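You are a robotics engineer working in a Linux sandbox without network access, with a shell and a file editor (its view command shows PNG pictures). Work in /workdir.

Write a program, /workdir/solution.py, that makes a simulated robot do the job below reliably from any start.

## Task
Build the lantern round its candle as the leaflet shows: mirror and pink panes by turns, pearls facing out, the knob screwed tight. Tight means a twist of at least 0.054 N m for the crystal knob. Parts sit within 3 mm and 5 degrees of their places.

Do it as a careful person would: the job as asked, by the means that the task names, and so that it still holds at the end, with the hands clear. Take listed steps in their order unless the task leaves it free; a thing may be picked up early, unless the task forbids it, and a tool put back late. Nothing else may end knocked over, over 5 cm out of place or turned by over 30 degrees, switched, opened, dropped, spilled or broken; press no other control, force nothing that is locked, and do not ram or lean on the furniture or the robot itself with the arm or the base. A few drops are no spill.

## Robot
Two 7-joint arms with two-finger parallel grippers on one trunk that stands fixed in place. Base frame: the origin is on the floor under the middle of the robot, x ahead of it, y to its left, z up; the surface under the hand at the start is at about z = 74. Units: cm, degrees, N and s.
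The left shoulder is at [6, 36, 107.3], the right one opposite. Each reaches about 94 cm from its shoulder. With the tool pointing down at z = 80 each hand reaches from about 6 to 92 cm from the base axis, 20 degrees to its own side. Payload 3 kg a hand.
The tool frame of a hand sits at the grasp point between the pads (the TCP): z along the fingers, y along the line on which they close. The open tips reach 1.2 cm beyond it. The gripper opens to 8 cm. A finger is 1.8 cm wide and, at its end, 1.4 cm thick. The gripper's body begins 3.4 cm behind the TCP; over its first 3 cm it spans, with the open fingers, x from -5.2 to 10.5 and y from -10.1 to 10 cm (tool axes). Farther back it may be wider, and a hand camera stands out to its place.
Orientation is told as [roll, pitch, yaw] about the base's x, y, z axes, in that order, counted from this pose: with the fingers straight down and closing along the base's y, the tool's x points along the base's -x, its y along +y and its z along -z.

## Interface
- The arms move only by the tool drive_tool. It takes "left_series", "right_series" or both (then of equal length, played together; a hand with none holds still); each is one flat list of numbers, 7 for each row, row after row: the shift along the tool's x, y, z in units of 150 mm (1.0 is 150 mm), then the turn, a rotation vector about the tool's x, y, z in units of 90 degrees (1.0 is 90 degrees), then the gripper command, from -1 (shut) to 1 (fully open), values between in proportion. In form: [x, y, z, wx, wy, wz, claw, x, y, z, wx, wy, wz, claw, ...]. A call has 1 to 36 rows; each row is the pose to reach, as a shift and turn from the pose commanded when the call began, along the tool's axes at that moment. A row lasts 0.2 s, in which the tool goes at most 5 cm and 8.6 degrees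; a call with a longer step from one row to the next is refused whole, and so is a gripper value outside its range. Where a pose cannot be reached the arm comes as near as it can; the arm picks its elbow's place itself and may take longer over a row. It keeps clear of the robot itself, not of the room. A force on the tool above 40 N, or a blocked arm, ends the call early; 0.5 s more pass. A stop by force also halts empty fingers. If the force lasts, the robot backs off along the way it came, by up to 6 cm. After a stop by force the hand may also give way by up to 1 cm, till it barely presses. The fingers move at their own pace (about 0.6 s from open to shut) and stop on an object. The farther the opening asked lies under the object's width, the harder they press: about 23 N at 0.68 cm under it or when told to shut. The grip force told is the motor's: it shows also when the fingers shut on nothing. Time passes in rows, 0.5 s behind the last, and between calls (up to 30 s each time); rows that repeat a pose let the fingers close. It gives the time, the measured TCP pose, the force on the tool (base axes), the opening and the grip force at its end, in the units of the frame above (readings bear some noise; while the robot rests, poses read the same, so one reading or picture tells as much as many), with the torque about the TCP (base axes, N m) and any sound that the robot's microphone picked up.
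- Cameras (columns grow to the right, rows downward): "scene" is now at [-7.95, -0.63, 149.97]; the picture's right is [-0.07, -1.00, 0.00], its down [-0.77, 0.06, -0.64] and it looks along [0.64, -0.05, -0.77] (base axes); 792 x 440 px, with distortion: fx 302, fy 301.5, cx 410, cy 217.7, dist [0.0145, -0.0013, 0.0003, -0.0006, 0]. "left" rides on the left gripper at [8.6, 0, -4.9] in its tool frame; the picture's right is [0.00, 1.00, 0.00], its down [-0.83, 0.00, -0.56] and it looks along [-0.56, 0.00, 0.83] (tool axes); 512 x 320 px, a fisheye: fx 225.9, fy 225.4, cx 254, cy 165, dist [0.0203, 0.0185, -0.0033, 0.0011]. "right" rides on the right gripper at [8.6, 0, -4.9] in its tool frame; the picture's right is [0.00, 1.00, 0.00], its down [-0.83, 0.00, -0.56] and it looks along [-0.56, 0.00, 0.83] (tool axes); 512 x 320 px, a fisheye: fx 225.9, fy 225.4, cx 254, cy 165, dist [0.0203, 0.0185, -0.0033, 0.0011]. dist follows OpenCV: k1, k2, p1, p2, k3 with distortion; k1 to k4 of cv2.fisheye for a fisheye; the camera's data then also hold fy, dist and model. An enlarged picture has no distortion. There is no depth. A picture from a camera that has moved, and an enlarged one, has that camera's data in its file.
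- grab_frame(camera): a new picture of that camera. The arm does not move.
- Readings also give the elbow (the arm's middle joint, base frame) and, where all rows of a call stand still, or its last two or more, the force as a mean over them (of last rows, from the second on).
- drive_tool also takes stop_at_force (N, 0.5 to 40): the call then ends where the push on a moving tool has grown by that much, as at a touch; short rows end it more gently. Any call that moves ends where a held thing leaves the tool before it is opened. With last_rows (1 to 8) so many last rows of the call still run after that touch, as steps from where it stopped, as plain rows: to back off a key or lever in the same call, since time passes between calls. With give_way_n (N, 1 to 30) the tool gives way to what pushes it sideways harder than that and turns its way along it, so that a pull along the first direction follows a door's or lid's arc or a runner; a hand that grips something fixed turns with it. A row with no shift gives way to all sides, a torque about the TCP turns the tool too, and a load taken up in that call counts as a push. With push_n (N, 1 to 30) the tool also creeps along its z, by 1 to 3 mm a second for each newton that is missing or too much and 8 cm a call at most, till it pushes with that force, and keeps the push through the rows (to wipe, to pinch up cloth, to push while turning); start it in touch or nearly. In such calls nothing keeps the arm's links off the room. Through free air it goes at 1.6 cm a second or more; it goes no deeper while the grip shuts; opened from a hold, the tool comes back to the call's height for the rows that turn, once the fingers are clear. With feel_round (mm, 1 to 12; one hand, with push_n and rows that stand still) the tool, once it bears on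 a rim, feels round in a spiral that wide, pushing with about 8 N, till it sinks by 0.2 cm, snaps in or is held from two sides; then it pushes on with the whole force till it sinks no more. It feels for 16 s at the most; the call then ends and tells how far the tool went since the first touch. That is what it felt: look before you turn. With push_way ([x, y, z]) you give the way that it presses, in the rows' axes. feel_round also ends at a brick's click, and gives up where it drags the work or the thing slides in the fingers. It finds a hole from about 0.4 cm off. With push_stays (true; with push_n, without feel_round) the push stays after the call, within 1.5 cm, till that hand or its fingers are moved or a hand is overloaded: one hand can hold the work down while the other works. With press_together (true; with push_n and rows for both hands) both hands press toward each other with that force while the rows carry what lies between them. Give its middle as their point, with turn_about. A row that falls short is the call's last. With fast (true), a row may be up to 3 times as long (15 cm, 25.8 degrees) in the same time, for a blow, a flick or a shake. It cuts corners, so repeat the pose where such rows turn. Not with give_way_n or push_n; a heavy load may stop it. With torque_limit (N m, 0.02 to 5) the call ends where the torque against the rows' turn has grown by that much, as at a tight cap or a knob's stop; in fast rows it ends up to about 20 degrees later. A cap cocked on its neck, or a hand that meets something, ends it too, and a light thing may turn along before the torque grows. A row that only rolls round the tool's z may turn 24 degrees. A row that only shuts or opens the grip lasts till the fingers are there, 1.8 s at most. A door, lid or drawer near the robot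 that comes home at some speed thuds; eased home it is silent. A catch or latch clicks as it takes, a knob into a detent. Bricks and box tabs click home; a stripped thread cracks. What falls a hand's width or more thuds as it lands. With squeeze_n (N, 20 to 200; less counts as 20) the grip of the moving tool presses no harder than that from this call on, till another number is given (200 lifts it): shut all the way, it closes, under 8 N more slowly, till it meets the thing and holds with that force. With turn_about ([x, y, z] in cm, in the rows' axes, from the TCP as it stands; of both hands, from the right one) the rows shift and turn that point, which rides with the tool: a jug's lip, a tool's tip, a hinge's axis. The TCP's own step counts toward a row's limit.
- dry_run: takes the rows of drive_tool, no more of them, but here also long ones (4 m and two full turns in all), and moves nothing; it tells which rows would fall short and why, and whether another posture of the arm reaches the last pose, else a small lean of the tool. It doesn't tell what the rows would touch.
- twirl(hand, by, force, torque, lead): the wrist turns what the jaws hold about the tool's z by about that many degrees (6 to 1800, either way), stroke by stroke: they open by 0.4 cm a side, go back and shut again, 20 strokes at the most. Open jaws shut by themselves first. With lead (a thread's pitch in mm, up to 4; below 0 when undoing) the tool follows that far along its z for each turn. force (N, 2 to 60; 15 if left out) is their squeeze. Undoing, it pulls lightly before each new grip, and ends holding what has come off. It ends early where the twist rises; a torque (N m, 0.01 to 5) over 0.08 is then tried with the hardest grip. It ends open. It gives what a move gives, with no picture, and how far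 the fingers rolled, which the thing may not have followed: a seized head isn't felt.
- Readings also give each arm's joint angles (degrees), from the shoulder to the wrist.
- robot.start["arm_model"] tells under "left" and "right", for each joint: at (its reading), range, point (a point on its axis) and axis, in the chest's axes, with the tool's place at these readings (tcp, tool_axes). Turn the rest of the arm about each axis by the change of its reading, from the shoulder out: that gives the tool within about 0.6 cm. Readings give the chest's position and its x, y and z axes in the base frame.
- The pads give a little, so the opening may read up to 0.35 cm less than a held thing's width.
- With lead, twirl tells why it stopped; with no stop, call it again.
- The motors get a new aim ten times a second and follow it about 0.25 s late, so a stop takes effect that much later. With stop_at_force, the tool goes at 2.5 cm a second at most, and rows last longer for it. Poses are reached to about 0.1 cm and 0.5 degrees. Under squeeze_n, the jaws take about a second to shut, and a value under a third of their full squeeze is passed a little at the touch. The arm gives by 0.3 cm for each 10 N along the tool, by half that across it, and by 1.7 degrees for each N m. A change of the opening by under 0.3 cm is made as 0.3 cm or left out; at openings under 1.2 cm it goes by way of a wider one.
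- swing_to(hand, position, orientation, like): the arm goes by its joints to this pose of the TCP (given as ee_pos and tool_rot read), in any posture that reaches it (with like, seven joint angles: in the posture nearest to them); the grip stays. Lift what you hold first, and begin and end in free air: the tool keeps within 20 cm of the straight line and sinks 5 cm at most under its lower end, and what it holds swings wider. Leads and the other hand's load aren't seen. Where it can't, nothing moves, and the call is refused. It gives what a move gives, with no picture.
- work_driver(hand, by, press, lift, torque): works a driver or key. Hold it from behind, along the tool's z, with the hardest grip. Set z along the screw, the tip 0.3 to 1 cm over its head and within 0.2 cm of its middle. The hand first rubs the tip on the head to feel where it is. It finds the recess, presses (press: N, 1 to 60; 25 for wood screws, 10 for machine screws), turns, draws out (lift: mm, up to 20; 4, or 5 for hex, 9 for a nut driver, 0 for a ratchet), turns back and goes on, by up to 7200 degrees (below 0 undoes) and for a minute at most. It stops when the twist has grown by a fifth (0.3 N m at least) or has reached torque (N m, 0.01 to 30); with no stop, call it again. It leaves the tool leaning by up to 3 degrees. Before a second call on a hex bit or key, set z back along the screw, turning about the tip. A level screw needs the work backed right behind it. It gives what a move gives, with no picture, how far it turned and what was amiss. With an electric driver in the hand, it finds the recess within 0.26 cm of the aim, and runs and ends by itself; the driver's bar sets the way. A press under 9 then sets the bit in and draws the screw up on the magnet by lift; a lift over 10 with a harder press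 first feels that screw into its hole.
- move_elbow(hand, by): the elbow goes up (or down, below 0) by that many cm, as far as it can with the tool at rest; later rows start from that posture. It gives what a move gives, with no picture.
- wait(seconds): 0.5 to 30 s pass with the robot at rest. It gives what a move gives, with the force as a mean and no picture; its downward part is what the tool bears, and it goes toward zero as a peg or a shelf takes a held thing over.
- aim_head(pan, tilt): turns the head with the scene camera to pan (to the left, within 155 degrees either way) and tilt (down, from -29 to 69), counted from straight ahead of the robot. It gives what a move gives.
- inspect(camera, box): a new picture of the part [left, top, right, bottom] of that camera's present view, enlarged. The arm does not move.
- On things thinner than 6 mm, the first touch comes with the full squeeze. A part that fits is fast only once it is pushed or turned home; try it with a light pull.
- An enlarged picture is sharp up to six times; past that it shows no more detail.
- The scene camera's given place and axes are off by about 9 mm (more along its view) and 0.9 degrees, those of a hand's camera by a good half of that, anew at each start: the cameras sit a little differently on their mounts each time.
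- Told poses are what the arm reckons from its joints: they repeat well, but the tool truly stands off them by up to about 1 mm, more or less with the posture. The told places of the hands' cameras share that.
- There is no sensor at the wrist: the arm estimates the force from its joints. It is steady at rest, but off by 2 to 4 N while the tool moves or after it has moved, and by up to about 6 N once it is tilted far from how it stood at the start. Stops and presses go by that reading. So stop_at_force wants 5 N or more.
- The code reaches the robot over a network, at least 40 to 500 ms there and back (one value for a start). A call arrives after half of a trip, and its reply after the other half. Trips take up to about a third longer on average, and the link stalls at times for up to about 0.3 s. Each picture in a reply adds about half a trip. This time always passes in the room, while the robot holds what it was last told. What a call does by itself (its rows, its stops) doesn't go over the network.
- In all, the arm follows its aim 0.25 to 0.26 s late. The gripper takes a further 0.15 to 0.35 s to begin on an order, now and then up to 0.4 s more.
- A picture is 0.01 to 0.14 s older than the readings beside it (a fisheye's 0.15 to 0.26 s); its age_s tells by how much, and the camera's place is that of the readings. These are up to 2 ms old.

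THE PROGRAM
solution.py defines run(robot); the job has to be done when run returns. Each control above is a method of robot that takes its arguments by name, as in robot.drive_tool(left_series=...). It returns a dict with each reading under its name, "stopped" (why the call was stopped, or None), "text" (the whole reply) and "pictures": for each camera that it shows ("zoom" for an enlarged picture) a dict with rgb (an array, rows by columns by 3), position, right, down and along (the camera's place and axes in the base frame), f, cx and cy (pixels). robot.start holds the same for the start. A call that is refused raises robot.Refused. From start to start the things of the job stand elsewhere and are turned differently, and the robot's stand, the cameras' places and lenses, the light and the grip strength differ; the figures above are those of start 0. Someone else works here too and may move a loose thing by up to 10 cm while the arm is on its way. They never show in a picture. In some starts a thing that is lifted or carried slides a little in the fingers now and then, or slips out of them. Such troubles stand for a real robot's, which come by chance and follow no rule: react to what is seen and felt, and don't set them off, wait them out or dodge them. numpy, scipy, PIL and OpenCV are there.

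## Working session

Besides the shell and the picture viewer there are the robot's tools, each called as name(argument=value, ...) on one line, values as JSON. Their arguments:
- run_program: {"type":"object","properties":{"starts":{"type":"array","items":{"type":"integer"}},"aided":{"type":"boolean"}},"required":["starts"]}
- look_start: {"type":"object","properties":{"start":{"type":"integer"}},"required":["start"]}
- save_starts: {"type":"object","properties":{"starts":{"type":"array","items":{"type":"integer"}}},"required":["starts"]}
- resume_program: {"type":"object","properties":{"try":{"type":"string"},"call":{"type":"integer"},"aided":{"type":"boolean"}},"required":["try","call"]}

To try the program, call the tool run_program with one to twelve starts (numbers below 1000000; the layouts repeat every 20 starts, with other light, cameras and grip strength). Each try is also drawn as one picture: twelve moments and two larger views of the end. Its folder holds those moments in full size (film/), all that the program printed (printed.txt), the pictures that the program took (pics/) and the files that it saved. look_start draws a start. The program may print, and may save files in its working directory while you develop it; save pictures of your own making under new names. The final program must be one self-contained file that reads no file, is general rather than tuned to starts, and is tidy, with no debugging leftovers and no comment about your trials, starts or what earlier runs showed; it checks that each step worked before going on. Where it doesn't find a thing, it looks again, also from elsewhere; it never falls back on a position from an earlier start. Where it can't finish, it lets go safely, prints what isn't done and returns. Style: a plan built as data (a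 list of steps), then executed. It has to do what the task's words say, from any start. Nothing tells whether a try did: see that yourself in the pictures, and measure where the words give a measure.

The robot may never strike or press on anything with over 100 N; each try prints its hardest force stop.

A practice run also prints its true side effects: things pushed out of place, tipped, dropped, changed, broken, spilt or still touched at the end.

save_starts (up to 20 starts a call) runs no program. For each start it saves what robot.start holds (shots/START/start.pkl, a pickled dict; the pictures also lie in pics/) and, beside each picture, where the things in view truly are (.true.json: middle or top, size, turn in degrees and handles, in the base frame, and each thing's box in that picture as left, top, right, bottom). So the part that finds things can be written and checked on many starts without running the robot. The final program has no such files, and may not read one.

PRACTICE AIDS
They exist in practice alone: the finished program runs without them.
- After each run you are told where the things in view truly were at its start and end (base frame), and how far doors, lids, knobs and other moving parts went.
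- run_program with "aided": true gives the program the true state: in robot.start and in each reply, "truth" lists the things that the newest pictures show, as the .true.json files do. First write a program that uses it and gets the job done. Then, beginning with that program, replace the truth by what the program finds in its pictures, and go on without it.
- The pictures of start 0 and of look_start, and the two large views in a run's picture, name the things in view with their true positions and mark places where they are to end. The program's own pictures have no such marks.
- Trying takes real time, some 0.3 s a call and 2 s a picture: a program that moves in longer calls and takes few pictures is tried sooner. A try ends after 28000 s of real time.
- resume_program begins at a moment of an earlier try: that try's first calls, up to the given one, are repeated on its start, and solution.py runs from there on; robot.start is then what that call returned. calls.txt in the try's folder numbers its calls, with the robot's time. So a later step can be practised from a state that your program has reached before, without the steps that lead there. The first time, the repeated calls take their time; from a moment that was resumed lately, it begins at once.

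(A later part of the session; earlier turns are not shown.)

View /workdir/m.png

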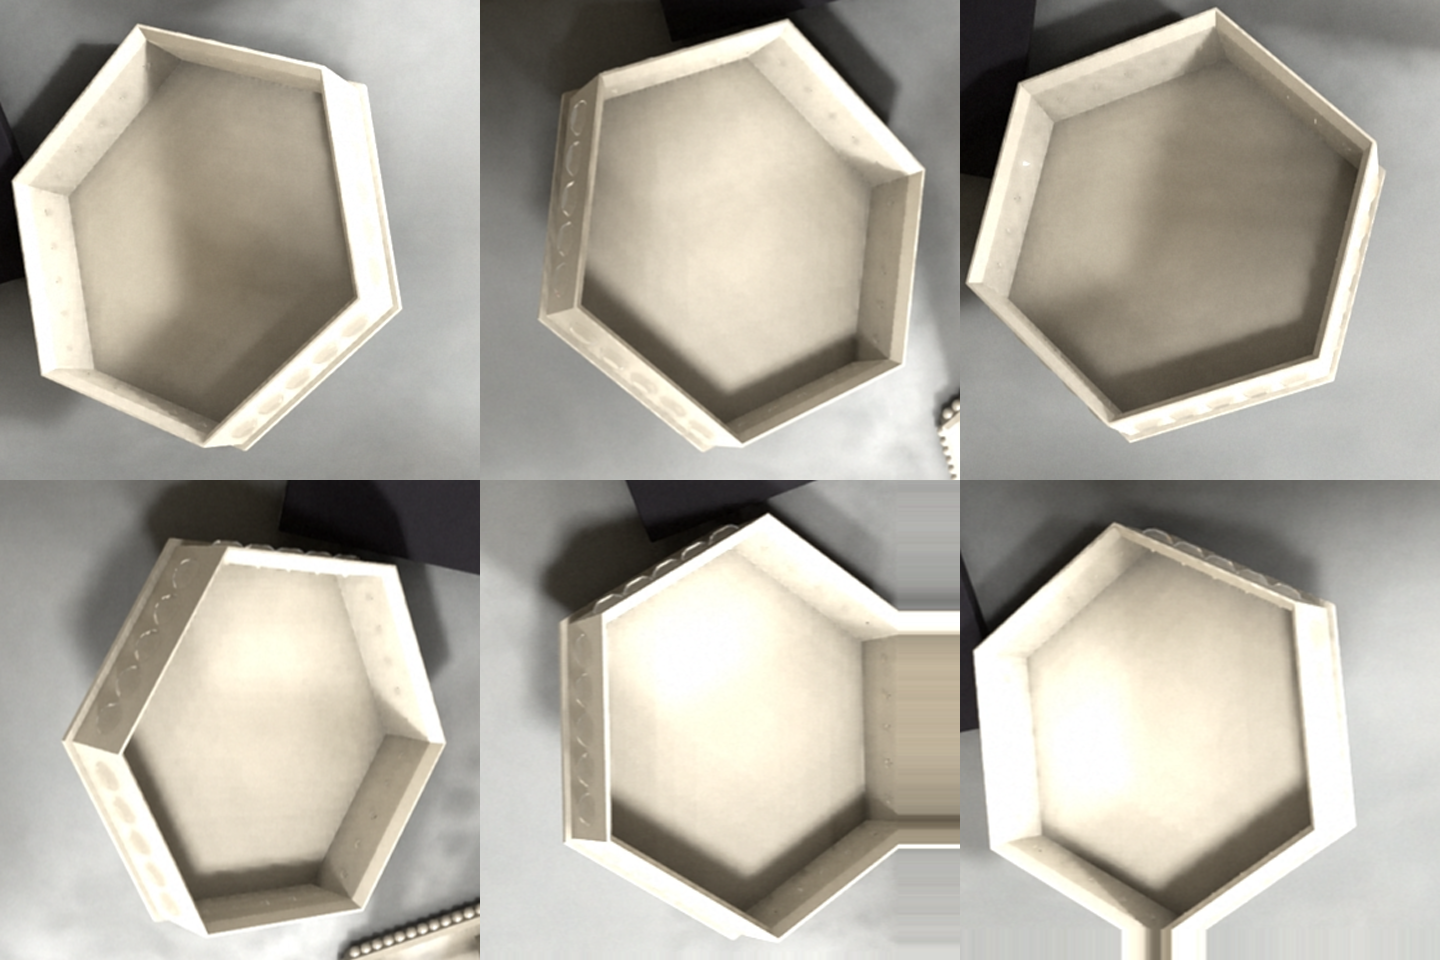

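```bash
cd /workdir && cmp solution.py old/solution_033.py && echo SAME && wc -l solution.py && python3 -m py_compile solution.py && echo COMPILES && grep -n -i -E "truth|open\(|pickle|\.npy|imwrite|debug|trial|start ?[0-9]|TODO" solution.py | head -20; ls runs | tail -15
```

```text
SAME
1707 solution.py
COMPILES
030_start165
031_start165
032_start165
033_start182
033_start183
033_start184
033_start185
033_start186
033_start187
033_start188
033_start189
033_start190
033_start191
033_start192
033_start193
```

```bash
cd /workdir && sed -n 1,420p solution.py
```

```text
"""Build the mirror lantern: candle, three mirror panes, three pink panes, roof, knob.

Parts are found by fitting edge models to enlarged pictures. One hand carries a part while the
other hand's camera checks how it hangs in the fingers and where it has to go.
Units: cm, degrees, N. Poses are 4 x 4 matrices in the base frame.
"""
from contextlib import suppress
from copy import copy
from dataclasses import dataclass, replace
from functools import cached_property
from itertools import product

import cv2
import numpy as np
from scipy.optimize import least_squares
from scipy.spatial.transform import Rotation

# ------------------------------------------------------------------ geometry

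X, Y, Z = np.eye(3)
TAN30 = np.tan(np.pi / 6)
STAR = np.array([way / np.linalg.norm(way) for way in product((-1, 0, 1), repeat=3) if any(way)])


def shift(x=0.0, y=0.0, z=0.0):
    matrix = np.eye(4)
    matrix[:3, 3] = x, y, z
    return matrix


def turn(x=0.0, y=0.0, z=0.0):
    """The turn by a rotation vector in degrees."""
    matrix = np.eye(4)
    matrix[:3, :3] = Rotation.from_rotvec([x, y, z], degrees=True).as_matrix()
    return matrix


def nudge(six):
    return shift(*six[:3]) @ turn(*six[3:])


def six_of(pose):
    return np.r_[pose[:3, 3], Rotation.from_matrix(pose[:3, :3]).as_rotvec(degrees=True)]


def between(first, second):
    """The second pose as seen from the first."""
    return np.linalg.solve(first, second)


def carry(pose, points):
    return np.asarray(points, float) @ pose[:3, :3].T + pose[:3, 3]


def place_of(pose):
    return pose[:3, 3].copy()


def placed(pose, place):
    moved = pose.copy()
    moved[:3, 3] = place
    return moved


def lifted(pose, height):
    return placed(pose, [*pose[:2, 3], height])


def heading(vector):
    return np.degrees(np.arctan2(vector[1], vector[0]))


def toward(angle):
    return turn(z=angle)[:3, 0]


def tilt_of(pose):
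    return np.degrees(np.arccos(np.clip(pose[2, 2], -1, 1)))


def wrap(angle, period=360.0):
    return (angle + period / 2) % period - period / 2


def unit(vector):
    return vector / (np.linalg.norm(vector, axis=-1, keepdims=True) + 1e-12)


def grid(reach, cell):
    """Offsets out to a reach along x, y and z, one to a cell."""
    steps = [np.arange(-round(side / cell), round(side / cell) + 1) * cell for side in reach]
    return np.stack(np.meshgrid(*steps), -1).reshape(-1, 3)


def apart(first, second):
    """The distance between two poses and the angle between their z axes."""
    return np.linalg.norm(place_of(first) - place_of(second)), tilt_of(between(first, second))


def span(first, second):
    """The distance between two places as seen from above."""
    return np.linalg.norm((np.asarray(first) - second)[..., :2], axis=-1)


def prism(outline, low, high):
    """A convex upright solid as rows of outward planes (normal, offset)."""
    outline = np.array(outline, float)[:, :2]
    sides = np.roll(outline, -1, 0) - outline
    normals = unit(np.c_[sides[:, 1], -sides[:, 0]])
    normals *= np.sign(((outline - outline.mean(0)) * normals).sum(1))[:, None]
    walls = np.c_[normals, np.zeros(len(outline)), (normals * outline).sum(1)]
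    return np.r_[walls, [[0, 0, 1, high], [0, 0, -1, -low]]]


def block(x0, x1, y0, y1, z0, z1):
    return prism([(x0, y0), (x1, y0), (x1, y1), (x0, y1)], z0, z1)


def fill(x0, x1, y0, y1, z0, z1):
    """Points all through a box, its corners among them."""
    sides = [np.linspace(low, high, 2 + int((high - low) / 1.2)) for low, high in ((x0, x1), (y0, y1), (z0, z1))]
    return np.stack(np.meshgrid(*sides), -1).reshape(-1, 3)


def room(pose, boxes, points):
    """How near the nearest of some points comes to some boxes in a pose's frame; below 0 inside them."""
    points, boxes = carry(np.linalg.inv(pose), points)[:, None], np.array(boxes)
    return np.maximum(boxes[:, ::2] - points, points - boxes[:, 1::2]).max(2).min(initial=np.inf)


def carry_solids(pose, solids):
    turned = [planes[:, :3] @ pose[:3, :3].T for planes in solids]
    return [np.c_[normals, planes[:, 3] + normals @ pose[:3, 3]] for normals, planes in zip(turned, solids)]


def hidden(points, eye, solids):
    """Which points have a solid between themselves and the eye."""
    found = np.zeros(len(points), bool)
    for planes in solids:
        room = planes[:, 3] - 0.03 - points @ planes[:, :3].T
        rate = (eye - points) @ planes[:, :3].T
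        cut = room / np.where(np.abs(rate) < 1e-9, 1e-9, rate)
        found |= np.where(rate < 0, cut, 0).max(1) < np.where(rate >= 0, cut, 1).min(1)
    return found


# ------------------------------------------------------------------ the parts

TABLE = 74.0            # about; the hand cameras measure it
MAT = 1.0               # thickness of the mat under candle, roof and knob
MAT_SPOTS = [(x, y, MAT) for x, y in ((4, 7.5), (4, 2), (-4, -2), (-4, -7.5))]      # clear of its edges and its peg
PLATE, FLOOR = 1.0, 1.2     # rim of the frame's base plate, and the level that candle and panes stand on
POST_TOP = 10.0
GROOVE = 4.8            # from the frame's axis to the middle of a pane
CANDLE_RADIUS, CANDLE_HEIGHT, FLAME_HEIGHT = 2.25, 7.15, 1.55
PANE_WIDTH, PANE_HEIGHT, PANE_THICKNESS = 4.6, 10.6, 0.32
PEARL_HEIGHTS = (-1.8, 0, 1.8)      # over the pane's middle
STAND_TOP, STAND_FLOOR = 2.6, 0.6
STAND_SLOTS = [(x, y) for y in (-6, 0, 6) for x in (-4, 4)]
SLOT_LEAN = 2.2         # how far a pane can lean in its slot
EAVE = 2.8              # the roof's frame lies at its eaves, this far over its foot
ROOF_LEVEL = 12.0       # of the eaves, on the lantern
BOSS_WIDTH, BOSS_FOOT, BOSS_TOP, STUD_TOP = 2.8, 2.2, 4.0, 4.9
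BALL_RADIUS, COLLAR_RADIUS, KNOB_FOOT = 1.37, 0.88, 2.35    # the knob's frame lies in its ball
KNOB_LEAN = 80          # of a knob that lies on its side
# The ways in which the knob rests, by their lean: on its foot, on its side, on a facet and on its head.
KNOB_RESTS = {lean: shift(z=height) @ turn(y=lean)
              for lean, height in ((0, KNOB_FOOT), (KNOB_LEAN, 1.3), (146, 1.5), (180, 1.3))}
# Boxes in the tool frame (from and to in x, y and z), a little larger than what they stand for.
PALM = [(-2.2, 2.2, -10.3, 10.3, -10.5, -3.3), (-5.4, 0, -1.8, 1.8, -8.2, -4.1)]
HAND_BODY = [*PALM, (0, 10.6, -1.5, 1.5, -10, -4.4), (-8, 5, -8, 8, -30, -10.5)]      # with camera and wrist


def circle(radius, z, count):
    angles = np.linspace(0, 2 * np.pi, count, endpoint=False)
    points = np.c_[radius * np.cos(angles), radius * np.sin(angles), np.full(count, float(z))]
    return points, np.c_[-np.sin(angles), np.cos(angles), np.zeros(count)]


def drum(radius, *heights):
    return np.vstack([circle(radius, z, 8)[0] for z in heights])


def hexagon(apothem, z):
    return circle(apothem / np.cos(np.pi / 6), z, 6)[0]


def rectangle(x, y, width, depth, z):
    return np.array([(x + a * width / 2, y + b * depth / 2, z) for a, b in ((-1, -1), (1, -1), (1, 1), (-1, 1))])


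class Shape:
    """A part's edges in its own frame, and the convex solids that hide some of them.

    An edge sample is a row of point, direction and contrast. Contrast is 1 where the picture
    gets brighter across the edge, -1 where it gets darker and 0 where that is not known.
    """

    def __init__(self, radius, low, high, rests=(), slack=(0, 0, 0), blur=0.035):
        self.radius, self.low, self.high, self.size = radius, low, high, max(radius, -low, high)
        self.rests = rests          # the ways in which it may stand or lie on the table
        self.slack = slack          # how far its height, tilt and yaw may be from the nearest of those
        self.blur = blur            # how far its true edges may be from the samples
        self.thin = False           # it is known by its outline alone, which tells nothing from the side
        self.samples, self.filling = np.zeros((0, 7)), np.zeros((0, 3))
        self.solids, self.cylinders, self.balls = [], [], []

    @cached_property
    def skin(self):
        """The points that a hand has to keep clear of."""
        return np.r_[self.samples[:, :3], self.filling]

    @staticmethod
    def rows(points, directions, contrast=0):
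        return np.c_[points, np.broadcast_to(directions, points.shape), np.full(len(points), contrast)]

    def line(self, start, end, count, contrast=0):
        start, end = np.array(start, float), np.array(end, float)
        points = start + (0.05 + 0.9 * (np.arange(count)[:, None] + 0.5) / count) * (end - start)
        self.samples = np.r_[self.samples, self.rows(points, unit(end - start), contrast)]

    def loop(self, corners, spacing):
        for start, end in zip(corners, np.roll(corners, -1, 0)):
            self.line(start, end, max(1, round(np.linalg.norm(end - start) / spacing)))

    def ring(self, radius, z, count, pose=np.eye(4)):
        points, directions = circle(radius, z, count)
        self.samples = np.r_[self.samples, self.rows(carry(pose, points), directions @ pose[:3, :3].T)]

    def edges(self, eye):
        """The samples that an eye at this place sees, the outlines of round forms included."""
        if self.thin and abs(unit(eye)[1]) < 0.15:
            return self.samples[:0]
        rows = [self.samples]
        for radius, low, high, count in self.cylinders:
            spread = np.degrees(np.arccos(min(1, radius / (np.hypot(*eye[:2]) + 1e-9))))
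            for side in (spread, -spread):
                foot = radius * toward(heading(eye) + side)
                rows.append(self.rows(foot + np.linspace(low, high, count)[:, None] * Z, Z))
        for centre, radius, count, cut in self.balls:
            sight = unit(eye - centre)
            across = unit(np.cross(sight, X if abs(sight[0]) < 0.9 else Y))
            axes = np.array([across, np.cross(sight, across), sight])
            ahead = radius ** 2 / np.linalg.norm(eye - centre)
            points, directions = circle(np.sqrt(radius ** 2 - ahead ** 2), ahead, count)
            outline = self.rows(centre + points @ axes, directions @ axes)
            rows.append(outline[outline[:, :3] @ cut[:3] < cut[3]])
        rows = np.vstack(rows)
        return rows[~hidden(rows[:, :3], eye, self.solids)]


def frame_shape():
    """Six posts on a plate; each post is an inner and an outer lip with a groove between."""
    shape = Shape(6.9, 0, POST_TOP, [turn(z=yaw) for yaw in range(0, 60, 6)], (0.1, 0, 5))
    inner, outer, gap = 4.3, 5.305, 1.9
    for side in range(6):
        def at(out, along, z, side=side):
            return carry(turn(z=30 + 60 * side), (out, along, z))
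        for way in (1, -1):
            for out, count, contrast in ((inner, 3, 1), (4.43, 3, -1), (5.17, 5, 1), (outer, 5, -1)):
                shape.line(at(out, way * gap, POST_TOP), at(out, way * out * TAN30, POST_TOP), count, contrast * way)
            for out, top, count in ((inner, 9.8, 8), (outer, 9.8, 8), (4.615, 9.1, 4), (4.99, 9.1, 4)):
                shape.line(at(out, way * gap, PLATE + 0.3), at(out, way * gap, top), count)
            shape.line(at(outer, way * gap, PLATE), at(outer, way * outer * TAN30, PLATE), 2)
            corners = ((inner, gap), (outer, gap), (outer, outer * TAN30), (inner, inner * TAN30))
            shape.solids.append(prism([at(out, way * along, 0) for out, along in corners], PLATE, POST_TOP))
        shape.line(at(outer, outer * TAN30, PLATE + 0.3), at(outer, outer * TAN30, 9.8), 8)
    shape.loop(hexagon(6.0, PLATE), 0.6)
    shape.ring(2.64, 1.55, 24)
    return shape


def stand_shape():
    shape = Shape(12.0, 0, STAND_TOP, [turn(z=yaw) for yaw in range(0, 180, 4)], (0.1, 0, 4))
    shape.loop(rectangle(0, 0, 16, 18, STAND_TOP), 0.5)
    for x, y in STAND_SLOTS:
        shape.loop(rectangle(x, y, 4.72, 0.4, STAND_TOP), 0.8)
    shape.solids.append(block(-8, 8, -9, 9, 0, STAND_TOP))
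    shape.filling = fill(-8, 8, -9, 9, STAND_TOP - 1, STAND_TOP)
    return shape


def mat_shape():
    shape = Shape(14.7, 0, MAT, [turn(z=yaw) for yaw in range(0, 180, 4)], (0.1, 0, 4), 0.1)
    for z in (0, MAT):
        shape.loop(rectangle(0, 0, 17, 24, z), 0.6)
    shape.solids.append(block(-8.5, 8.5, -12, 12, 0, MAT))
    return shape


def candle_shape(fallen=False):
    """The candle's frame lies in the middle of its wax."""
    half = CANDLE_HEIGHT / 2
    lying = [shift(z=CANDLE_RADIUS) @ turn(z=yaw) @ turn(x=-90) for yaw in range(0, 360, 10)]
    rests = [shift(z=level) @ rest for level in (MAT, 0) for rest in (lying if fallen else [shift(z=half)])]
    shape = Shape(CANDLE_RADIUS, -half, half + FLAME_HEIGHT, rests, (0.5, 8, 8) if fallen else (0.3, 0, 0), 0.07)
    shape.ring(CANDLE_RADIUS, half - 0.03, 48)
    shape.ring(CANDLE_RADIUS - 0.01, -half, 48)
    shape.cylinders.append((CANDLE_RADIUS + 0.01, 0.3 - half, half - 0.3, 20))
    if fallen:      # the flame tells the ends apart
        shape.cylinders.append((0.42, half + 0.35, half + 0.85, 8))
    shape.solids.append(prism(circle(CANDLE_RADIUS, 0, 16)[0], -half, half))
    return shape


def pane_shape(outline=True, mirror=False):
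    """The pane's frame lies in its middle, x along its width; the pearls are on its -y face."""
    half_x, half_y, half_z = PANE_WIDTH / 2, PANE_THICKNESS / 2, PANE_HEIGHT / 2
    shape, upright = Shape(half_x, -half_z, half_z), turn(x=90)
    for y in (-half_y, half_y):
        if outline:
            shape.loop(carry(upright, rectangle(0, 0, PANE_WIDTH, PANE_HEIGHT, -y)), 0.4)
        if mirror:
            shape.loop(carry(upright, rectangle(0, 0, PANE_WIDTH - 1.2, PANE_HEIGHT - 1.2, -y)), 0.8)
    for z in PEARL_HEIGHTS:
        shape.ring(0.49, half_y, 16, shift(z=z) @ upright)
        shape.balls.append((np.array([0, -0.06, z]), 0.5, 28, np.array([0, 1, 0, -half_y - 0.03])))
        shape.solids.append(np.r_[np.c_[STAR, 0.43 + STAR @ (0, -0.06, z)], [[0, 1, 0, -half_y + 0.03]]])
    if mirror:
        shape.solids.append(block(-half_x, half_x, -half_y, half_y, -half_z, half_z))
    return shape


def fallen_pane_shape(mirror=False):
    """A pane with either face up, flat or aslant, its lower end on the table or on the stand."""
    ways = [(0, 90), (0, 72), (0, 48), (STAND_TOP, 90), (STAND_TOP, 37), (STAND_TOP, 18)]
    rests = [shift(z=level + PANE_THICKNESS / 2 + PANE_HEIGHT / 2 * np.cos(np.radians(tilt)))
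             @ turn(z=yaw) @ turn(x=-tilt) for level, tilt in ways for yaw in range(0, 180 if tilt == 90 else 360, 8)]
    shape, upright = Shape(PANE_WIDTH / 2, -PANE_HEIGHT / 2, PANE_HEIGHT / 2, rests, (0.8, 12, 5), 0.05), turn(x=90)
    for less in (0, 1.2) if mirror else (0,):
        shape.loop(carry(upright, rectangle(0, 0, PANE_WIDTH - less, PANE_HEIGHT - less, PANE_THICKNESS / 2)), 0.4)
    for z in () if mirror else PEARL_HEIGHTS:
        shape.ring(0.49, 0, 20, shift(z=z) @ upright)
    shape.thin = True
    return shape


def roof_shape():
    rests = [shift(z=EAVE + 0.6 * MAT) @ turn(z=yaw) for yaw in range(0, 60, 6)]
    shape = Shape(6.9, -EAVE, STUD_TOP, rests, (0.8, 11, 5))
    eaves, foot, top = hexagon(5.91, 0), hexagon(BOSS_WIDTH / 2, BOSS_FOOT), hexagon(BOSS_WIDTH / 2, BOSS_TOP)
    shape.loop(eaves, 0.45)
    shape.loop(foot, 0.45)
    shape.loop(top, 0.25)
    for eave, low, high in zip(eaves, foot, top):
        shape.line(eave, low, 8)
        shape.line(low, high, 4)
        shape.line(eave, eave - 2.0 * Z, 4)
    shape.cylinders.append((0.295, BOSS_TOP + 0.1, STUD_TOP - 0.3, 4))
    slopes = unit(np.cross(np.roll(eaves, -1, 0) - eaves, foot - eaves))
    body = np.r_[prism(eaves, -2.2, BOSS_FOOT), np.c_[slopes, (slopes * eaves).sum(1)]]
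    shape.solids += [body, prism(top, BOSS_FOOT, BOSS_TOP)]
    return shape


def knob_shape():
    rests = [shift(z=level) @ turn(z=yaw) @ rest for level in (MAT, 0) for lean, rest in KNOB_RESTS.items()
             for yaw in range(0, 360, 15 if lean % 180 else 360)]
    shape = Shape(1.6, -KNOB_FOOT, BALL_RADIUS, rests, (0.25, 0, 12), blur=0.07)
    shape.balls.append((np.zeros(3), BALL_RADIUS, 48, np.array([0, 0, -1, 1.05])))
    shape.cylinders.append((COLLAR_RADIUS, 0.1 - KNOB_FOOT, -1.3, 10))
    shape.ring(COLLAR_RADIUS - 0.01, -KNOB_FOOT, 36)
    shape.solids += [prism(circle(COLLAR_RADIUS, 0, 16)[0], -KNOB_FOOT, -1.0),
                     np.c_[STAR, np.full(len(STAR), 0.88 * BALL_RADIUS)]]
    return shape


def finger_boxes(opening):
    pieces = [(1.0, -0.05, 1.55, -0.8, 1.3), (1.1, 0.8, 2.3, -2.0, -0.5), (1.2, 1.3, 2.9, -3.4, -1.5)]
    return [(-x, x, *sorted(way * (opening / 2 + y) for y in (inner, outer)), low, high)
            for x, inner, outer, low, high in pieces for way in (1, -1)]


SHAPES = {
    "frame": frame_shape(), "stand": stand_shape(), "mat": mat_shape(), "candle": candle_shape(),
    "roof": roof_shape(), "knob": knob_shape(), "mirror pane": pane_shape(mirror=True), "pink pane": pane_shape(),
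    "pearls": pane_shape(outline=False), "fallen candle": candle_shape(fallen=True),
    "fallen mirror pane": fallen_pane_shape(mirror=True), "fallen pink pane": fallen_pane_shape(),
}


def forms_of(name):
    """The kinds as which a thing may be found on the table."""
    return [kind for kind, shape in SHAPES.items() if kind.endswith(name) and shape.rests]


@dataclass(eq=False)
class Part:
    """A part, its pose and how well the pictures bear that pose out."""
    kind: str
    pose: np.ndarray
    doubt: tuple = (0,) * 6     # of the pose, along and about the part's level axes
    riders: tuple = ()          # the parts that sit in or on it, with poses in its own frame
    share: float = 0.0          # of its visible edge samples, those that lie on an edge in the pictures
    count: int = 0              # visible edge samples

    @property
    def shape(self):
        return SHAPES[self.kind]

    @property
    def name(self):
        return self.kind.replace("fallen ", "")

    @property
    def place(self):
        return place_of(self.pose)

    @property
    def axes(self):
        """A level frame at the part, turned as the part is."""
        return shift(*self.place) @ turn(z=heading(self.pose[:, 0]))

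    def carried(self, pose):
        return replace(self, pose=pose @ self.pose)

    def nudged(self, six):
        return self.carried(self.axes @ nudge(six) @ np.linalg.inv(self.axes))

    def cargo(self):
```

```bash
cd /workdir && sed -n 420,860p solution.py
```

```text
    def cargo(self):
        return [rider.carried(self.pose) for rider in self.riders]

    def solids(self):
        return carry_solids(self.pose, self.shape.solids) + solids_of(self.cargo())

    def hull(self, margin=0.0):
        """Points on a drum round the part."""
        shape, up = self.shape, min(margin, 2)
        return carry(self.pose, drum(shape.radius + margin, shape.low - up, shape.high + up))

    def skin(self):
        return carry(self.pose, self.shape.skin)

    def loosened(self, aside, slack=None):
        """The part with the doubt of one that may have slid so far over the table."""
        up, tilt, yaw = self.shape.slack if slack is None else slack
        return replace(self, doubt=(aside, aside, up, tilt, tilt, yaw))


def solids_of(parts):
    return [solid for part in parts for solid in part.solids()]


def with_riders(parts):
    return [each for part in parts for each in (part, *part.cargo())]


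# ------------------------------------------------------------------ vision

BINS = 12               # edge directions that the search tells apart
RIM_OVER_WOOD, RIM_OVER_BORDER = 1.05, 1.5      # a mirror's rim is so much brighter than stand and border
PEARL_EVIDENCE = 0.15   # the least search score of pearls that are there
WORK_X, WORK_Y = (24, 84), (-62, 56)        # the part of the table that the hands can work on


def camera_pose(picture):
    axes = np.array([picture["right"], picture["down"], picture["along"]]).T
    pose = shift(*picture["position"])
    pose[:3, :3] = Rotation.from_matrix(axes).as_matrix()
    return pose


class Camera:
    """A camera's lens, and how it truly sits compared with what is told."""

    def __init__(self, name, picture):
        self.name, self.lens, self.error = name, picture, np.eye(4)
        self.doubt = 1.5        # of the places that it sees, till its error has been measured

    def box(self, told, points):
        """The part of the plain picture that shows these points."""
        lens, k = self.lens, self.lens["dist"]
        x, y, z = carry(np.linalg.inv(told @ self.error), points).T
        off = np.hypot(x, y) + 1e-9
        if lens["model"] == "fisheye":
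            angle = np.arctan2(off, z)
            scale = angle * np.polyval([k[3], k[2], k[1], k[0], 1], angle ** 2) / off
        else:
            scale = np.polyval([k[1], k[0], 1], (off / z) ** 2) / z
        pixels = np.c_[lens["cx"] + lens["f"] * x * scale, lens["cy"] + lens["fy"] * y * scale]
        size = np.array(lens["rgb"].shape[1::-1])
        low = np.clip(pixels.min(0), 0, size - 24)
        return [int(edge) for edge in (*low, *np.clip(pixels.max(0), low + 24, size))]


class View:
    """An enlarged picture, with the solids that stood in the way when it was taken."""

    def __init__(self, picture, camera, screens=()):
        self.camera, self.told, self.screens = camera, camera_pose(picture), list(screens)
        self.focal, self.centre = picture["f"], np.array([picture["cx"], picture["cy"]])
        self.rgb = picture["rgb"]
        self.size = np.array(self.rgb.shape[1::-1])
        self.image = cv2.GaussianBlur(16 * np.sqrt(self.rgb.astype(np.float32) + 8), (0, 0), 0.8)
        dx, dy = (cv2.Sobel(self.image, cv2.CV_32F, *order) / 8 for order in ((1, 0), (0, 1)))
        best = (dx * dx + dy * dy).argmax(2)[..., None]
        dx, dy = (np.take_along_axis(slope, best, 2)[..., 0] for slope in (dx, dy))
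        self.steepness, self.angle = np.hypot(dx, dy), np.arctan2(dy, dx)
        self.grain = 2.5 * np.median(self.steepness) + 0.3      # slopes below this may be mere noise
        self.maps, self.fresh = {}, np.ones(self.angle.shape, np.uint8)

    @property
    def pose(self):
        return self.told @ self.camera.error

    def pixels(self, points):
        """Where points given in the camera's own frame show."""
        return self.centre + self.focal * points[..., :2] / np.maximum(points[..., 2:], 0.1)

    def scale(self, place):
        """Pixels to a centimetre at a place."""
        return self.focal / np.linalg.norm(place - place_of(self.pose))

    def colours(self, points):
        at = self.pixels(carry(np.linalg.inv(self.pose), points)).astype(np.float32)
        return cv2.remap(self.rgb, at[None, :, 0], at[None, :, 1], cv2.INTER_LINEAR)[0]

    def outline(self, shape, pose, screens=()):
        """A part's visible samples, their places in the camera's frame and their picture normals."""
        eye, seen = place_of(self.pose), between(self.pose, pose)
        rows = shape.edges(carry(np.linalg.inv(pose), eye))
        rows = rows[~hidden(carry(pose, rows[:, :3]), eye, [*self.screens, *screens])]
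        points = carry(seen, rows[:, :3])
        along = unit(self.pixels(carry(seen, rows[:, :3] + 0.01 * rows[:, 3:6])) - self.pixels(points))
        return rows, points, np.c_[-along[:, 1], along[:, 0]]

    def blot_out(self, parts):
        """Leave out from now on the edges of parts that are known, and all that shows of the frame."""
        for part in with_riders(parts):
            _, points, normals = self.outline(part.shape, part.pose)
            size = 0.3 * self.scale(part.place)
            for middle, along in zip(self.pixels(points), size * normals[:, ::-1] * (-1, 1)):
                cv2.line(self.fresh, (middle - along).astype(int), (middle + along).astype(int), 0, max(2, int(size)))
            if part.kind == "frame":
                corners = self.pixels(carry(np.linalg.inv(self.pose), part.hull())).astype(np.int32)
                cv2.fillConvexPoly(self.fresh, cv2.convexHull(corners), 0)
        return self

    def edge_maps(self, spread):
        """For each direction, the evidence of an edge within so many pixels, less the clutter there."""
        if not self.maps:
            strength = self.fresh * np.clip((self.steepness - self.grain) / (self.steepness + 2 * self.grain), 0, 1)
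            self.maps[0] = [strength * np.cos(self.angle - b * np.pi / BINS) ** 16 for b in range(BINS)]
        if spread not in self.maps:
            disc = cv2.getStructuringElement(cv2.MORPH_ELLIPSE, (2 * spread + 1,) * 2)
            maps = np.array([cv2.dilate(layer, disc) for layer in self.maps[0]])
            maps[:, [0, -1]] = maps[:, :, [0, -1]] = 0
            self.maps[spread] = maps - 0.6 * maps.mean(0)
        return self.maps[spread]

    def nearest_edges(self, pixels, normals, contrast, reach):
        """How far along its normal each sample finds an edge, and that edge's strength."""
        steps = np.arange(-reach - 1, reach + 1.01, 0.5)
        profile = 0
        for aside in (-1.5, 0, 1.5):
            start = pixels + aside * np.c_[-normals[:, 1], normals[:, 0]]
            at = (start[:, None] + steps[:, None] * normals[:, None]).astype(np.float32)
            profile += cv2.remap(self.image, at[..., 0], at[..., 1], cv2.INTER_LINEAR,
                                 borderMode=cv2.BORDER_REPLICATE) / 3
        slope, steps = profile[:, 2:] - profile[:, :-2], steps[2:-2]
        size = np.sqrt((slope ** 2).mean(2)) * (contrast[:, None] * slope.mean(2) >= 0)
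        before, here, after = size[:, :-2], size[:, 1:-1], size[:, 2:]
        merit = (here >= before) * (here > after) * np.sqrt(here) * np.exp(-(steps / reach) ** 2)
        pick = np.arange(len(pixels)), merit.argmax(1)
        fine = 0.25 * (before - after)[pick] / np.minimum((before - 2 * here + after)[pick], -1e-6)
        return steps[pick[1]] + fine, here[pick] * (merit[pick] > 0)


def search(views, shape, poses, offsets, cell, screens=(), samples=160):
    """Try each pose moved by each offset; returns (score, pose) of each pose's best offset, best first."""
    found = []
    for pose in poses:
        scores = np.zeros(len(offsets))
        for view in views:
            _, points, normals = view.outline(shape, pose, screens)
            if len(points) < 12:
                continue
            some = np.unique(np.linspace(0, len(points) - 1, samples).astype(int))
            maps = view.edge_maps(max(1, round(0.6 * cell * view.scale(place_of(pose)))))
            bins = np.round(np.arctan2(*normals[some].T[::-1]) / np.pi * BINS).astype(np.int32) % BINS
            moves = (offsets @ view.pose[:3, :3]).astype(np.float32)
            x, y, z = (moves[:, None, k] + points[some, k].astype(np.float32) for k in range(3))
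            zoom = np.float32(view.focal) / np.maximum(z, 0.1)
            column, row = (np.clip(side * zoom + np.float32(middle + 0.5), 0, size - 1).astype(np.int32)
                           for side, middle, size in zip((x, y), view.centre, view.size))
            scores += maps.take((bins * view.size[1] + row) * view.size[0] + column).mean(1) / len(views)
        found.append((scores.max(), shift(*offsets[scores.argmax()]) @ pose))
    return sorted(found, key=lambda item: -item[0])


def edge_terms(view, part, screens, reach):
    """Rows of miss, weight, tolerance and hit limit (pixels), then slopes by the part's and the camera's pose."""
    rows, points, normals = view.outline(part.shape, part.pose, screens)
    pixels = view.pixels(points)
    inside = ((pixels > 4) & (pixels < view.size - 5)).all(1)
    inside[inside] = view.fresh[tuple(pixels[inside].round().astype(int).T[::-1])]
    rows, points, normals, pixels = rows[inside], points[inside], normals[inside], pixels[inside]
    if not len(rows):
        return np.zeros((0, 16))
    scale = view.scale(part.place)
    reach = max(2, round(max(reach, 1.5 * part.shape.blur) * scale))
    offset, strength = view.nearest_edges(pixels, normals, rows[:, 6], reach)
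    pull = np.c_[normals, -(normals * points[:, :2]).sum(1) / points[:, 2]] * view.focal / points[:, 2:]
    push = pull @ between(view.pose, part.axes)[:3, :3]
    arms = carry(between(part.axes, part.pose), rows[:, :3])
    limits = np.tile([reach / 4, max(1.0, part.shape.blur * scale)], (len(rows), 1))
    return np.c_[-offset, np.minimum(strength / 6, 1) * (strength > 0.6 * view.grain), limits,
                 push, np.radians(np.cross(arms, push)), -pull, np.radians(np.cross(pull, points))]


def fit(views, parts, screens=(), reach=0.2, camera=None, camera_doubt=(0,) * 6):
    """Pull the parts' poses (and one camera's error) onto the pictures' edges, each within its doubt."""
    parts = [replace(part) for part in parts]
    doubt = np.concatenate([*(part.doubt for part in parts), camera_doubt]).astype(float)
    free, total = doubt > 0, np.zeros(len(doubt))
    stiffness = (3 / doubt[free]) ** 2
    for width in np.r_[np.geomspace(reach, 0.06, 5), 0.05, 0.05] if free.any() else [0.06]:
        others = [part.cargo() + parts[:index] + parts[index + 1:] for index, part in enumerate(parts)]
        blocks = []
        for (index, part), view in product(enumerate(parts), views):
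            terms = edge_terms(view, part, [*screens, *solids_of(others[index])], width)
            slopes = np.zeros((len(terms), len(doubt)))
            slopes[:, 6 * index:6 * index + 6] = terms[:, 4:10]
            slopes[:, -6:] = terms[:, 10:] * (view.camera is camera)
            blocks.append(np.c_[np.full(len(terms), index), terms[:, :4], slopes[:, free]])
        rows = np.vstack(blocks)
        (owner, misses, weights, tolerance, limit), slopes = rows[:, :5].T, rows[:, 5:]
        step = np.zeros(len(doubt))
        for _ in range(6):
            left = misses + slopes @ step[free]
            trust = weights / (tolerance ** 2 + left ** 2)
            step[free] = -np.linalg.solve(slopes.T @ (slopes * trust[:, None]) + np.diag(stiffness),
                                          slopes.T @ (trust * misses) + stiffness * total[free])
        total += step
        for index, part in enumerate(parts):
            part.pose = part.nudged(step[6 * index:6 * index + 6]).pose
            hits = ((np.abs(left) < limit) & (weights > 0))[owner == index]
            part.share, part.count = hits.sum() / max(12, len(hits)), len(hits)
        if camera:
            camera.error = camera.error @ nudge(step[-6:])
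    return parts


def home_in(views, part, screens=()):
    """Search the part's doubt from coarse to fine, then fit it."""
    shape, doubt = part.shape, np.add(part.doubt, max(view.camera.doubt for view in views))
    cell = max(0.1, doubt[:3].max() / 8, np.radians(doubt[3:].max()) * shape.size / 4)
    offsets, turned = np.zeros(3), np.zeros(3)
    reach, covers = doubt[:3], [*screens, *solids_of(part.cargo())]
    while True:
        for _ in range(2):
            steps = np.degrees(cell / shape.size) * np.vstack([np.zeros(3), *(k * np.eye(3) for k in (1, -1, 2, -2))])
            turns = [step for step in turned + steps if (np.abs(step) <= doubt[3:] + 1e-6).all()]
            tried = offsets + grid(reach, cell)
            tried = tried[(np.abs(tried) <= doubt[:3] + cell / 2).all(1)]
            poses = [part.nudged((0, 0, 0, *step)).pose for step in turns]
            best = search(views, shape, poses, tried @ part.axes[:3, :3].T, cell, covers)[0][1]
            offsets, turned = np.split(six_of(between(part.axes, best @ between(part.pose, part.axes))), 2)
            reach = np.full(3, 3 * cell)
        if cell <= 0.1:
            return fit(views, [replace(part, pose=best, doubt=doubt)], screens, 0.15)[0]
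        cell = max(0.1, cell / 2)
        reach = np.full(3, 4 * cell)


def fit_pair(views, anchor, guesses):
    """Fit two parts to one hand's pictures of each and the other hand's picture of both.

    The arms' reckonings differ a little, so the other hand's camera is first moved till it sees the anchor where
    the first one does. Of the guesses at the second part, a later one is taken only if it fits clearly better.
    """
    anchor, seen = (home_in(some, anchor, guesses[0].solids()) for some in (views[:-1], views[-1:]))
    error, best = between(views[-1].told, anchor.pose @ between(seen.pose, views[-1].pose)), None
    camera = views[-1].camera = copy(views[-1].camera)
    for guess in guesses:
        camera.error = error
        part = home_in(views[1:], guess, anchor.solids())
        pair = fit(views, [anchor, part], reach=0.1, camera=camera, camera_doubt=np.repeat((0.05, 0.1), 3))
        if best is None or pair[1].share > best[1].share + 0.04:
            best = pair
    return best


def identify(views, kind, place, screens=()):
    """The pose of a part that rests near a place on the table, in whichever way fits the pictures best."""
    shape = SHAPES[kind]
    poses = [shift(*place) @ rest for rest in shape.rests]
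    found = search(views, shape, poses, grid((2, 2, 0), 0.25), 0.25)
    parts = [home_in(views, Part(kind, pose).loosened(0.6), screens) for _, pose in found[:3]]
    return max(parts, key=lambda part: search(views, shape, [part.pose], np.zeros((1, 3)), 0.1)[0][0])


def shines(views, stand, pose):
    """Whether the bright top rim of a mirror pane shows at this pose."""
    def brightness(view, y, z):
        return view.colours(carry(pose, np.linspace((-2, y, z), (2, y, z), 15))).min(1) + 1.0

    wood = carry(stand.pose, np.linspace((0, -8, STAND_TOP), (0, 8, STAND_TOP), 17))
    over_wood, over_border = [], []
    for view in views:
        face = np.sign(between(pose, view.pose)[1, 3]) * PANE_THICKNESS / 2
        rim = brightness(view, 0, PANE_HEIGHT / 2)
        over_wood.append(rim / np.median(view.colours(wood).mean(1)))
        over_border.append(np.median(rim / brightness(view, face, PANE_HEIGHT / 2 - 0.32)))
    return np.median(over_wood) > RIM_OVER_WOOD and max(over_border) > RIM_OVER_BORDER


def read_slot(views, stand, slot):
    """The pane in a slot of the stand, with its pose in the stand's frame; None if the slot is empty."""
    def standing(lean, yaw=0):
        return stand.pose @ shift(*slot, STAND_FLOOR) @ turn(x=lean) @ shift(z=PANE_HEIGHT / 2) @ turn(z=yaw)

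    def evidence_at(pose):      # a pink pane shows its pearls from all sides, a mirror only from the front
        some = [min(views, key=lambda view: between(pose, view.pose)[1, 3])] if leans else views
        return search(some, SHAPES["pearls"], [pose], grid((0.1, 0.1, 0.1), 0.1), 0.1)[0][0]

    leans = [lean for lean in (0, SLOT_LEAN, -SLOT_LEAN) if shines(views, stand, standing(lean))]
    evidence, yaw = max((evidence_at(standing(leans[0] if leans else 0, yaw)), yaw) for yaw in (0, 180))
    if leans or evidence > PEARL_EVIDENCE:
        return Part("mirror pane" if leans else "pink pane", between(stand.pose, standing(0, yaw)))
    return None


def measure_camera(views, frames, level, level_doubt):
    """From the poses at which one camera's pictures show the frame: the camera's error, the frame's
    pose, and how far the pictures disagree on it (in multiples of what the arm's reckoning explains)."""
    seen = [between(view.pose, frame.pose) for view, frame in zip(views, frames)]
    start = shift(*frames[0].place[:2], level) @ turn(z=heading(frames[0].pose[:, 0]))

    def standing(guess):
        return start @ shift(*guess[6:9]) @ turn(z=guess[9])

    def misses(guess):
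        poses = [view.told @ nudge(guess[:6]) @ pose for view, pose in zip(views, seen)]
        offsets = [six_of(between(standing(guess), pose)) / (0.05, 0.05, 0.05, 0.2, 0.2, 0.1) for pose in poses]
        return np.r_[np.ravel(offsets), guess[:6], guess[8] / level_doubt]

    best = least_squares(misses, np.zeros(10), loss="soft_l1")
    return nudge(best.x[:6]), standing(best.x), np.abs(best.fun[:-7]).max()


def scan(views, kind, middle, reach):
    """The likeliest poses (with scores) of a part that rests on the table within reach of a place."""
    shape, level = SHAPES[kind], middle[2]
    low, high = np.clip([middle[:2] - reach, middle[:2] + reach], *np.transpose([WORK_X, WORK_Y]))
    counts = np.ceil((high - low + 0.1) / (views[0].pose[2, 3] - level) * 4)
    tile, cell = (high - low) / counts, np.clip(shape.radius / 6, 0.25, 0.5)
    found = []
    for index in product(*map(np.arange, counts)):
        poses = [shift(*low + tile * np.add(index, 0.5), level) @ rest for rest in shape.rests]
        found += search(views, shape, poses, grid((*tile / 2, 0), cell), cell, samples=120)[:2]
    return found


def likeliest(found, count=3):
    """The best poses among some (score, pose) pairs that lie well apart."""
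    kept = []
    for _, pose in sorted(found, key=lambda item: -item[0]):
        if all(apart(pose, other)[0] > 2 for other in kept):
            kept.append(pose)
    return kept[:count]


# ------------------------------------------------------------------ the robot

FINGERS_DOWN = np.diag([-1.0, 1.0, -1.0, 1.0])
WRIST_MIDDLE, WRIST_RANGE = -45.0, 164.0        # of the last joint
HAND_LENGTH, WRIST_OFFSET = 21.0, 8.8           # from the TCP back to the last joint, and on to the wrist
ARM_REACH = 72.0        # from the shoulder to the wrist
LIMB = 40.0             # about, from the shoulder or the last joint to the line of the forearm at the elbow
FULL_OPENING = 8.0
TOUCH = 7.0             # the force at which a feeling move stops


class Trouble(Exception):
    """A step did not work; the text tells what is amiss."""


class Blocked(Trouble):
    """Trying again is of no use while things stand as they do."""


def tool_at(place, yaw, pitch=0.0):
    """Fingers down; with a pitch above 0 they lean toward the hand's camera."""
    return shift(*place) @ turn(z=yaw) @ turn(y=pitch) @ FINGERS_DOWN


def yaw_and_lean(tool):
    """A tool's turn as a yaw, followed by a lean about a level axis."""
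    rotation = tool @ FINGERS_DOWN
    yaw = np.degrees(np.arctan2(rotation[1, 0] - rotation[0, 1], rotation[0, 0] + rotation[1, 1]))
    return yaw, six_of(turn(z=-yaw) @ rotation)[3:]


class Link:
    """The robot with its newest readings."""

    def __init__(self, robot):
        self.robot, self.readings = robot, robot.start

    def call(self, name, **arguments):
        try:
            reply = getattr(self.robot, name)(**arguments)
        except self.robot.Refused as refusal:
            raise Trouble(f"{name} was refused: {refusal}") from refusal
        if "left_ee_pos" in reply:
            self.readings = reply
        return reply


class Hand:
    def __init__(self, link, side):
        self.link, self.side = link, side
        self.sign = 1 if side == "left" else -1
        self.camera = Camera(side, link.readings["pictures"][side])
        self.mount = between(self.tool, camera_pose(self.camera.lens))
        self.shoulder = np.add(link.readings["chest position"], link.readings["arm_model"][side]["point"][0])
        self.aim, self.gap, self.posture = self.tool, FULL_OPENING, self.reading("joint angles")
        self.home = tool_at((42, self.sign * 50, TABLE + 34), 0)
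        self.load = None            # the part in the fingers, with its pose in the tool frame
        self.grasp = None           # the way in which that part is held
        self.source = None          # the tool's pose when it took that part
        self.missed = []            # the poses that the arm has failed to reach

    def reading(self, name):
        return self.link.readings[f"{self.side}_{name}"]

    @property
    def tool(self):
        pose = shift(*self.reading("ee_pos"))
        pose[:3, :3] = Rotation.from_euler("xyz", self.reading("tool_rot"), degrees=True).as_matrix()
        return pose @ FINGERS_DOWN

    @property
    def opening(self):
        return self.reading("opening")

    @property
    def wound_up(self):
        """Whether the upper arm or the forearm has rolled far round."""
        return np.abs(self.reading("joint angles"))[[2, 4]].max() > 75

    def solids(self):
        return carry_solids(self.tool, [block(*box) for box in (*PALM, *finger_boxes(self.opening))])

    def skin(self):
        return carry(self.tool, np.vstack([fill(*box) for box in (*HAND_BODY, *finger_boxes(self.opening))]))

    def easy_yaw(self, place):
        """The yaw at which the wrist stands in the middle of its range."""
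        return heading(np.asarray(place) - self.shoulder) + self.sign * WRIST_MIDDLE

    def elbow(self, tool):
        """About where the elbow stands for a pose, in the tool's frame."""
        arm = carry(tool, -HAND_LENGTH * Z) - self.shoulder
        rise = np.sqrt(max(0, LIMB ** 2 - arm @ arm / 4)) * unit(np.cross(np.cross(arm, Z), arm))
        return carry(np.linalg.inv(tool), self.shoulder + arm / 2 + rise)

    def strain(self, tool):
        """How far a pose turns the wrist from the middle of its range."""
```

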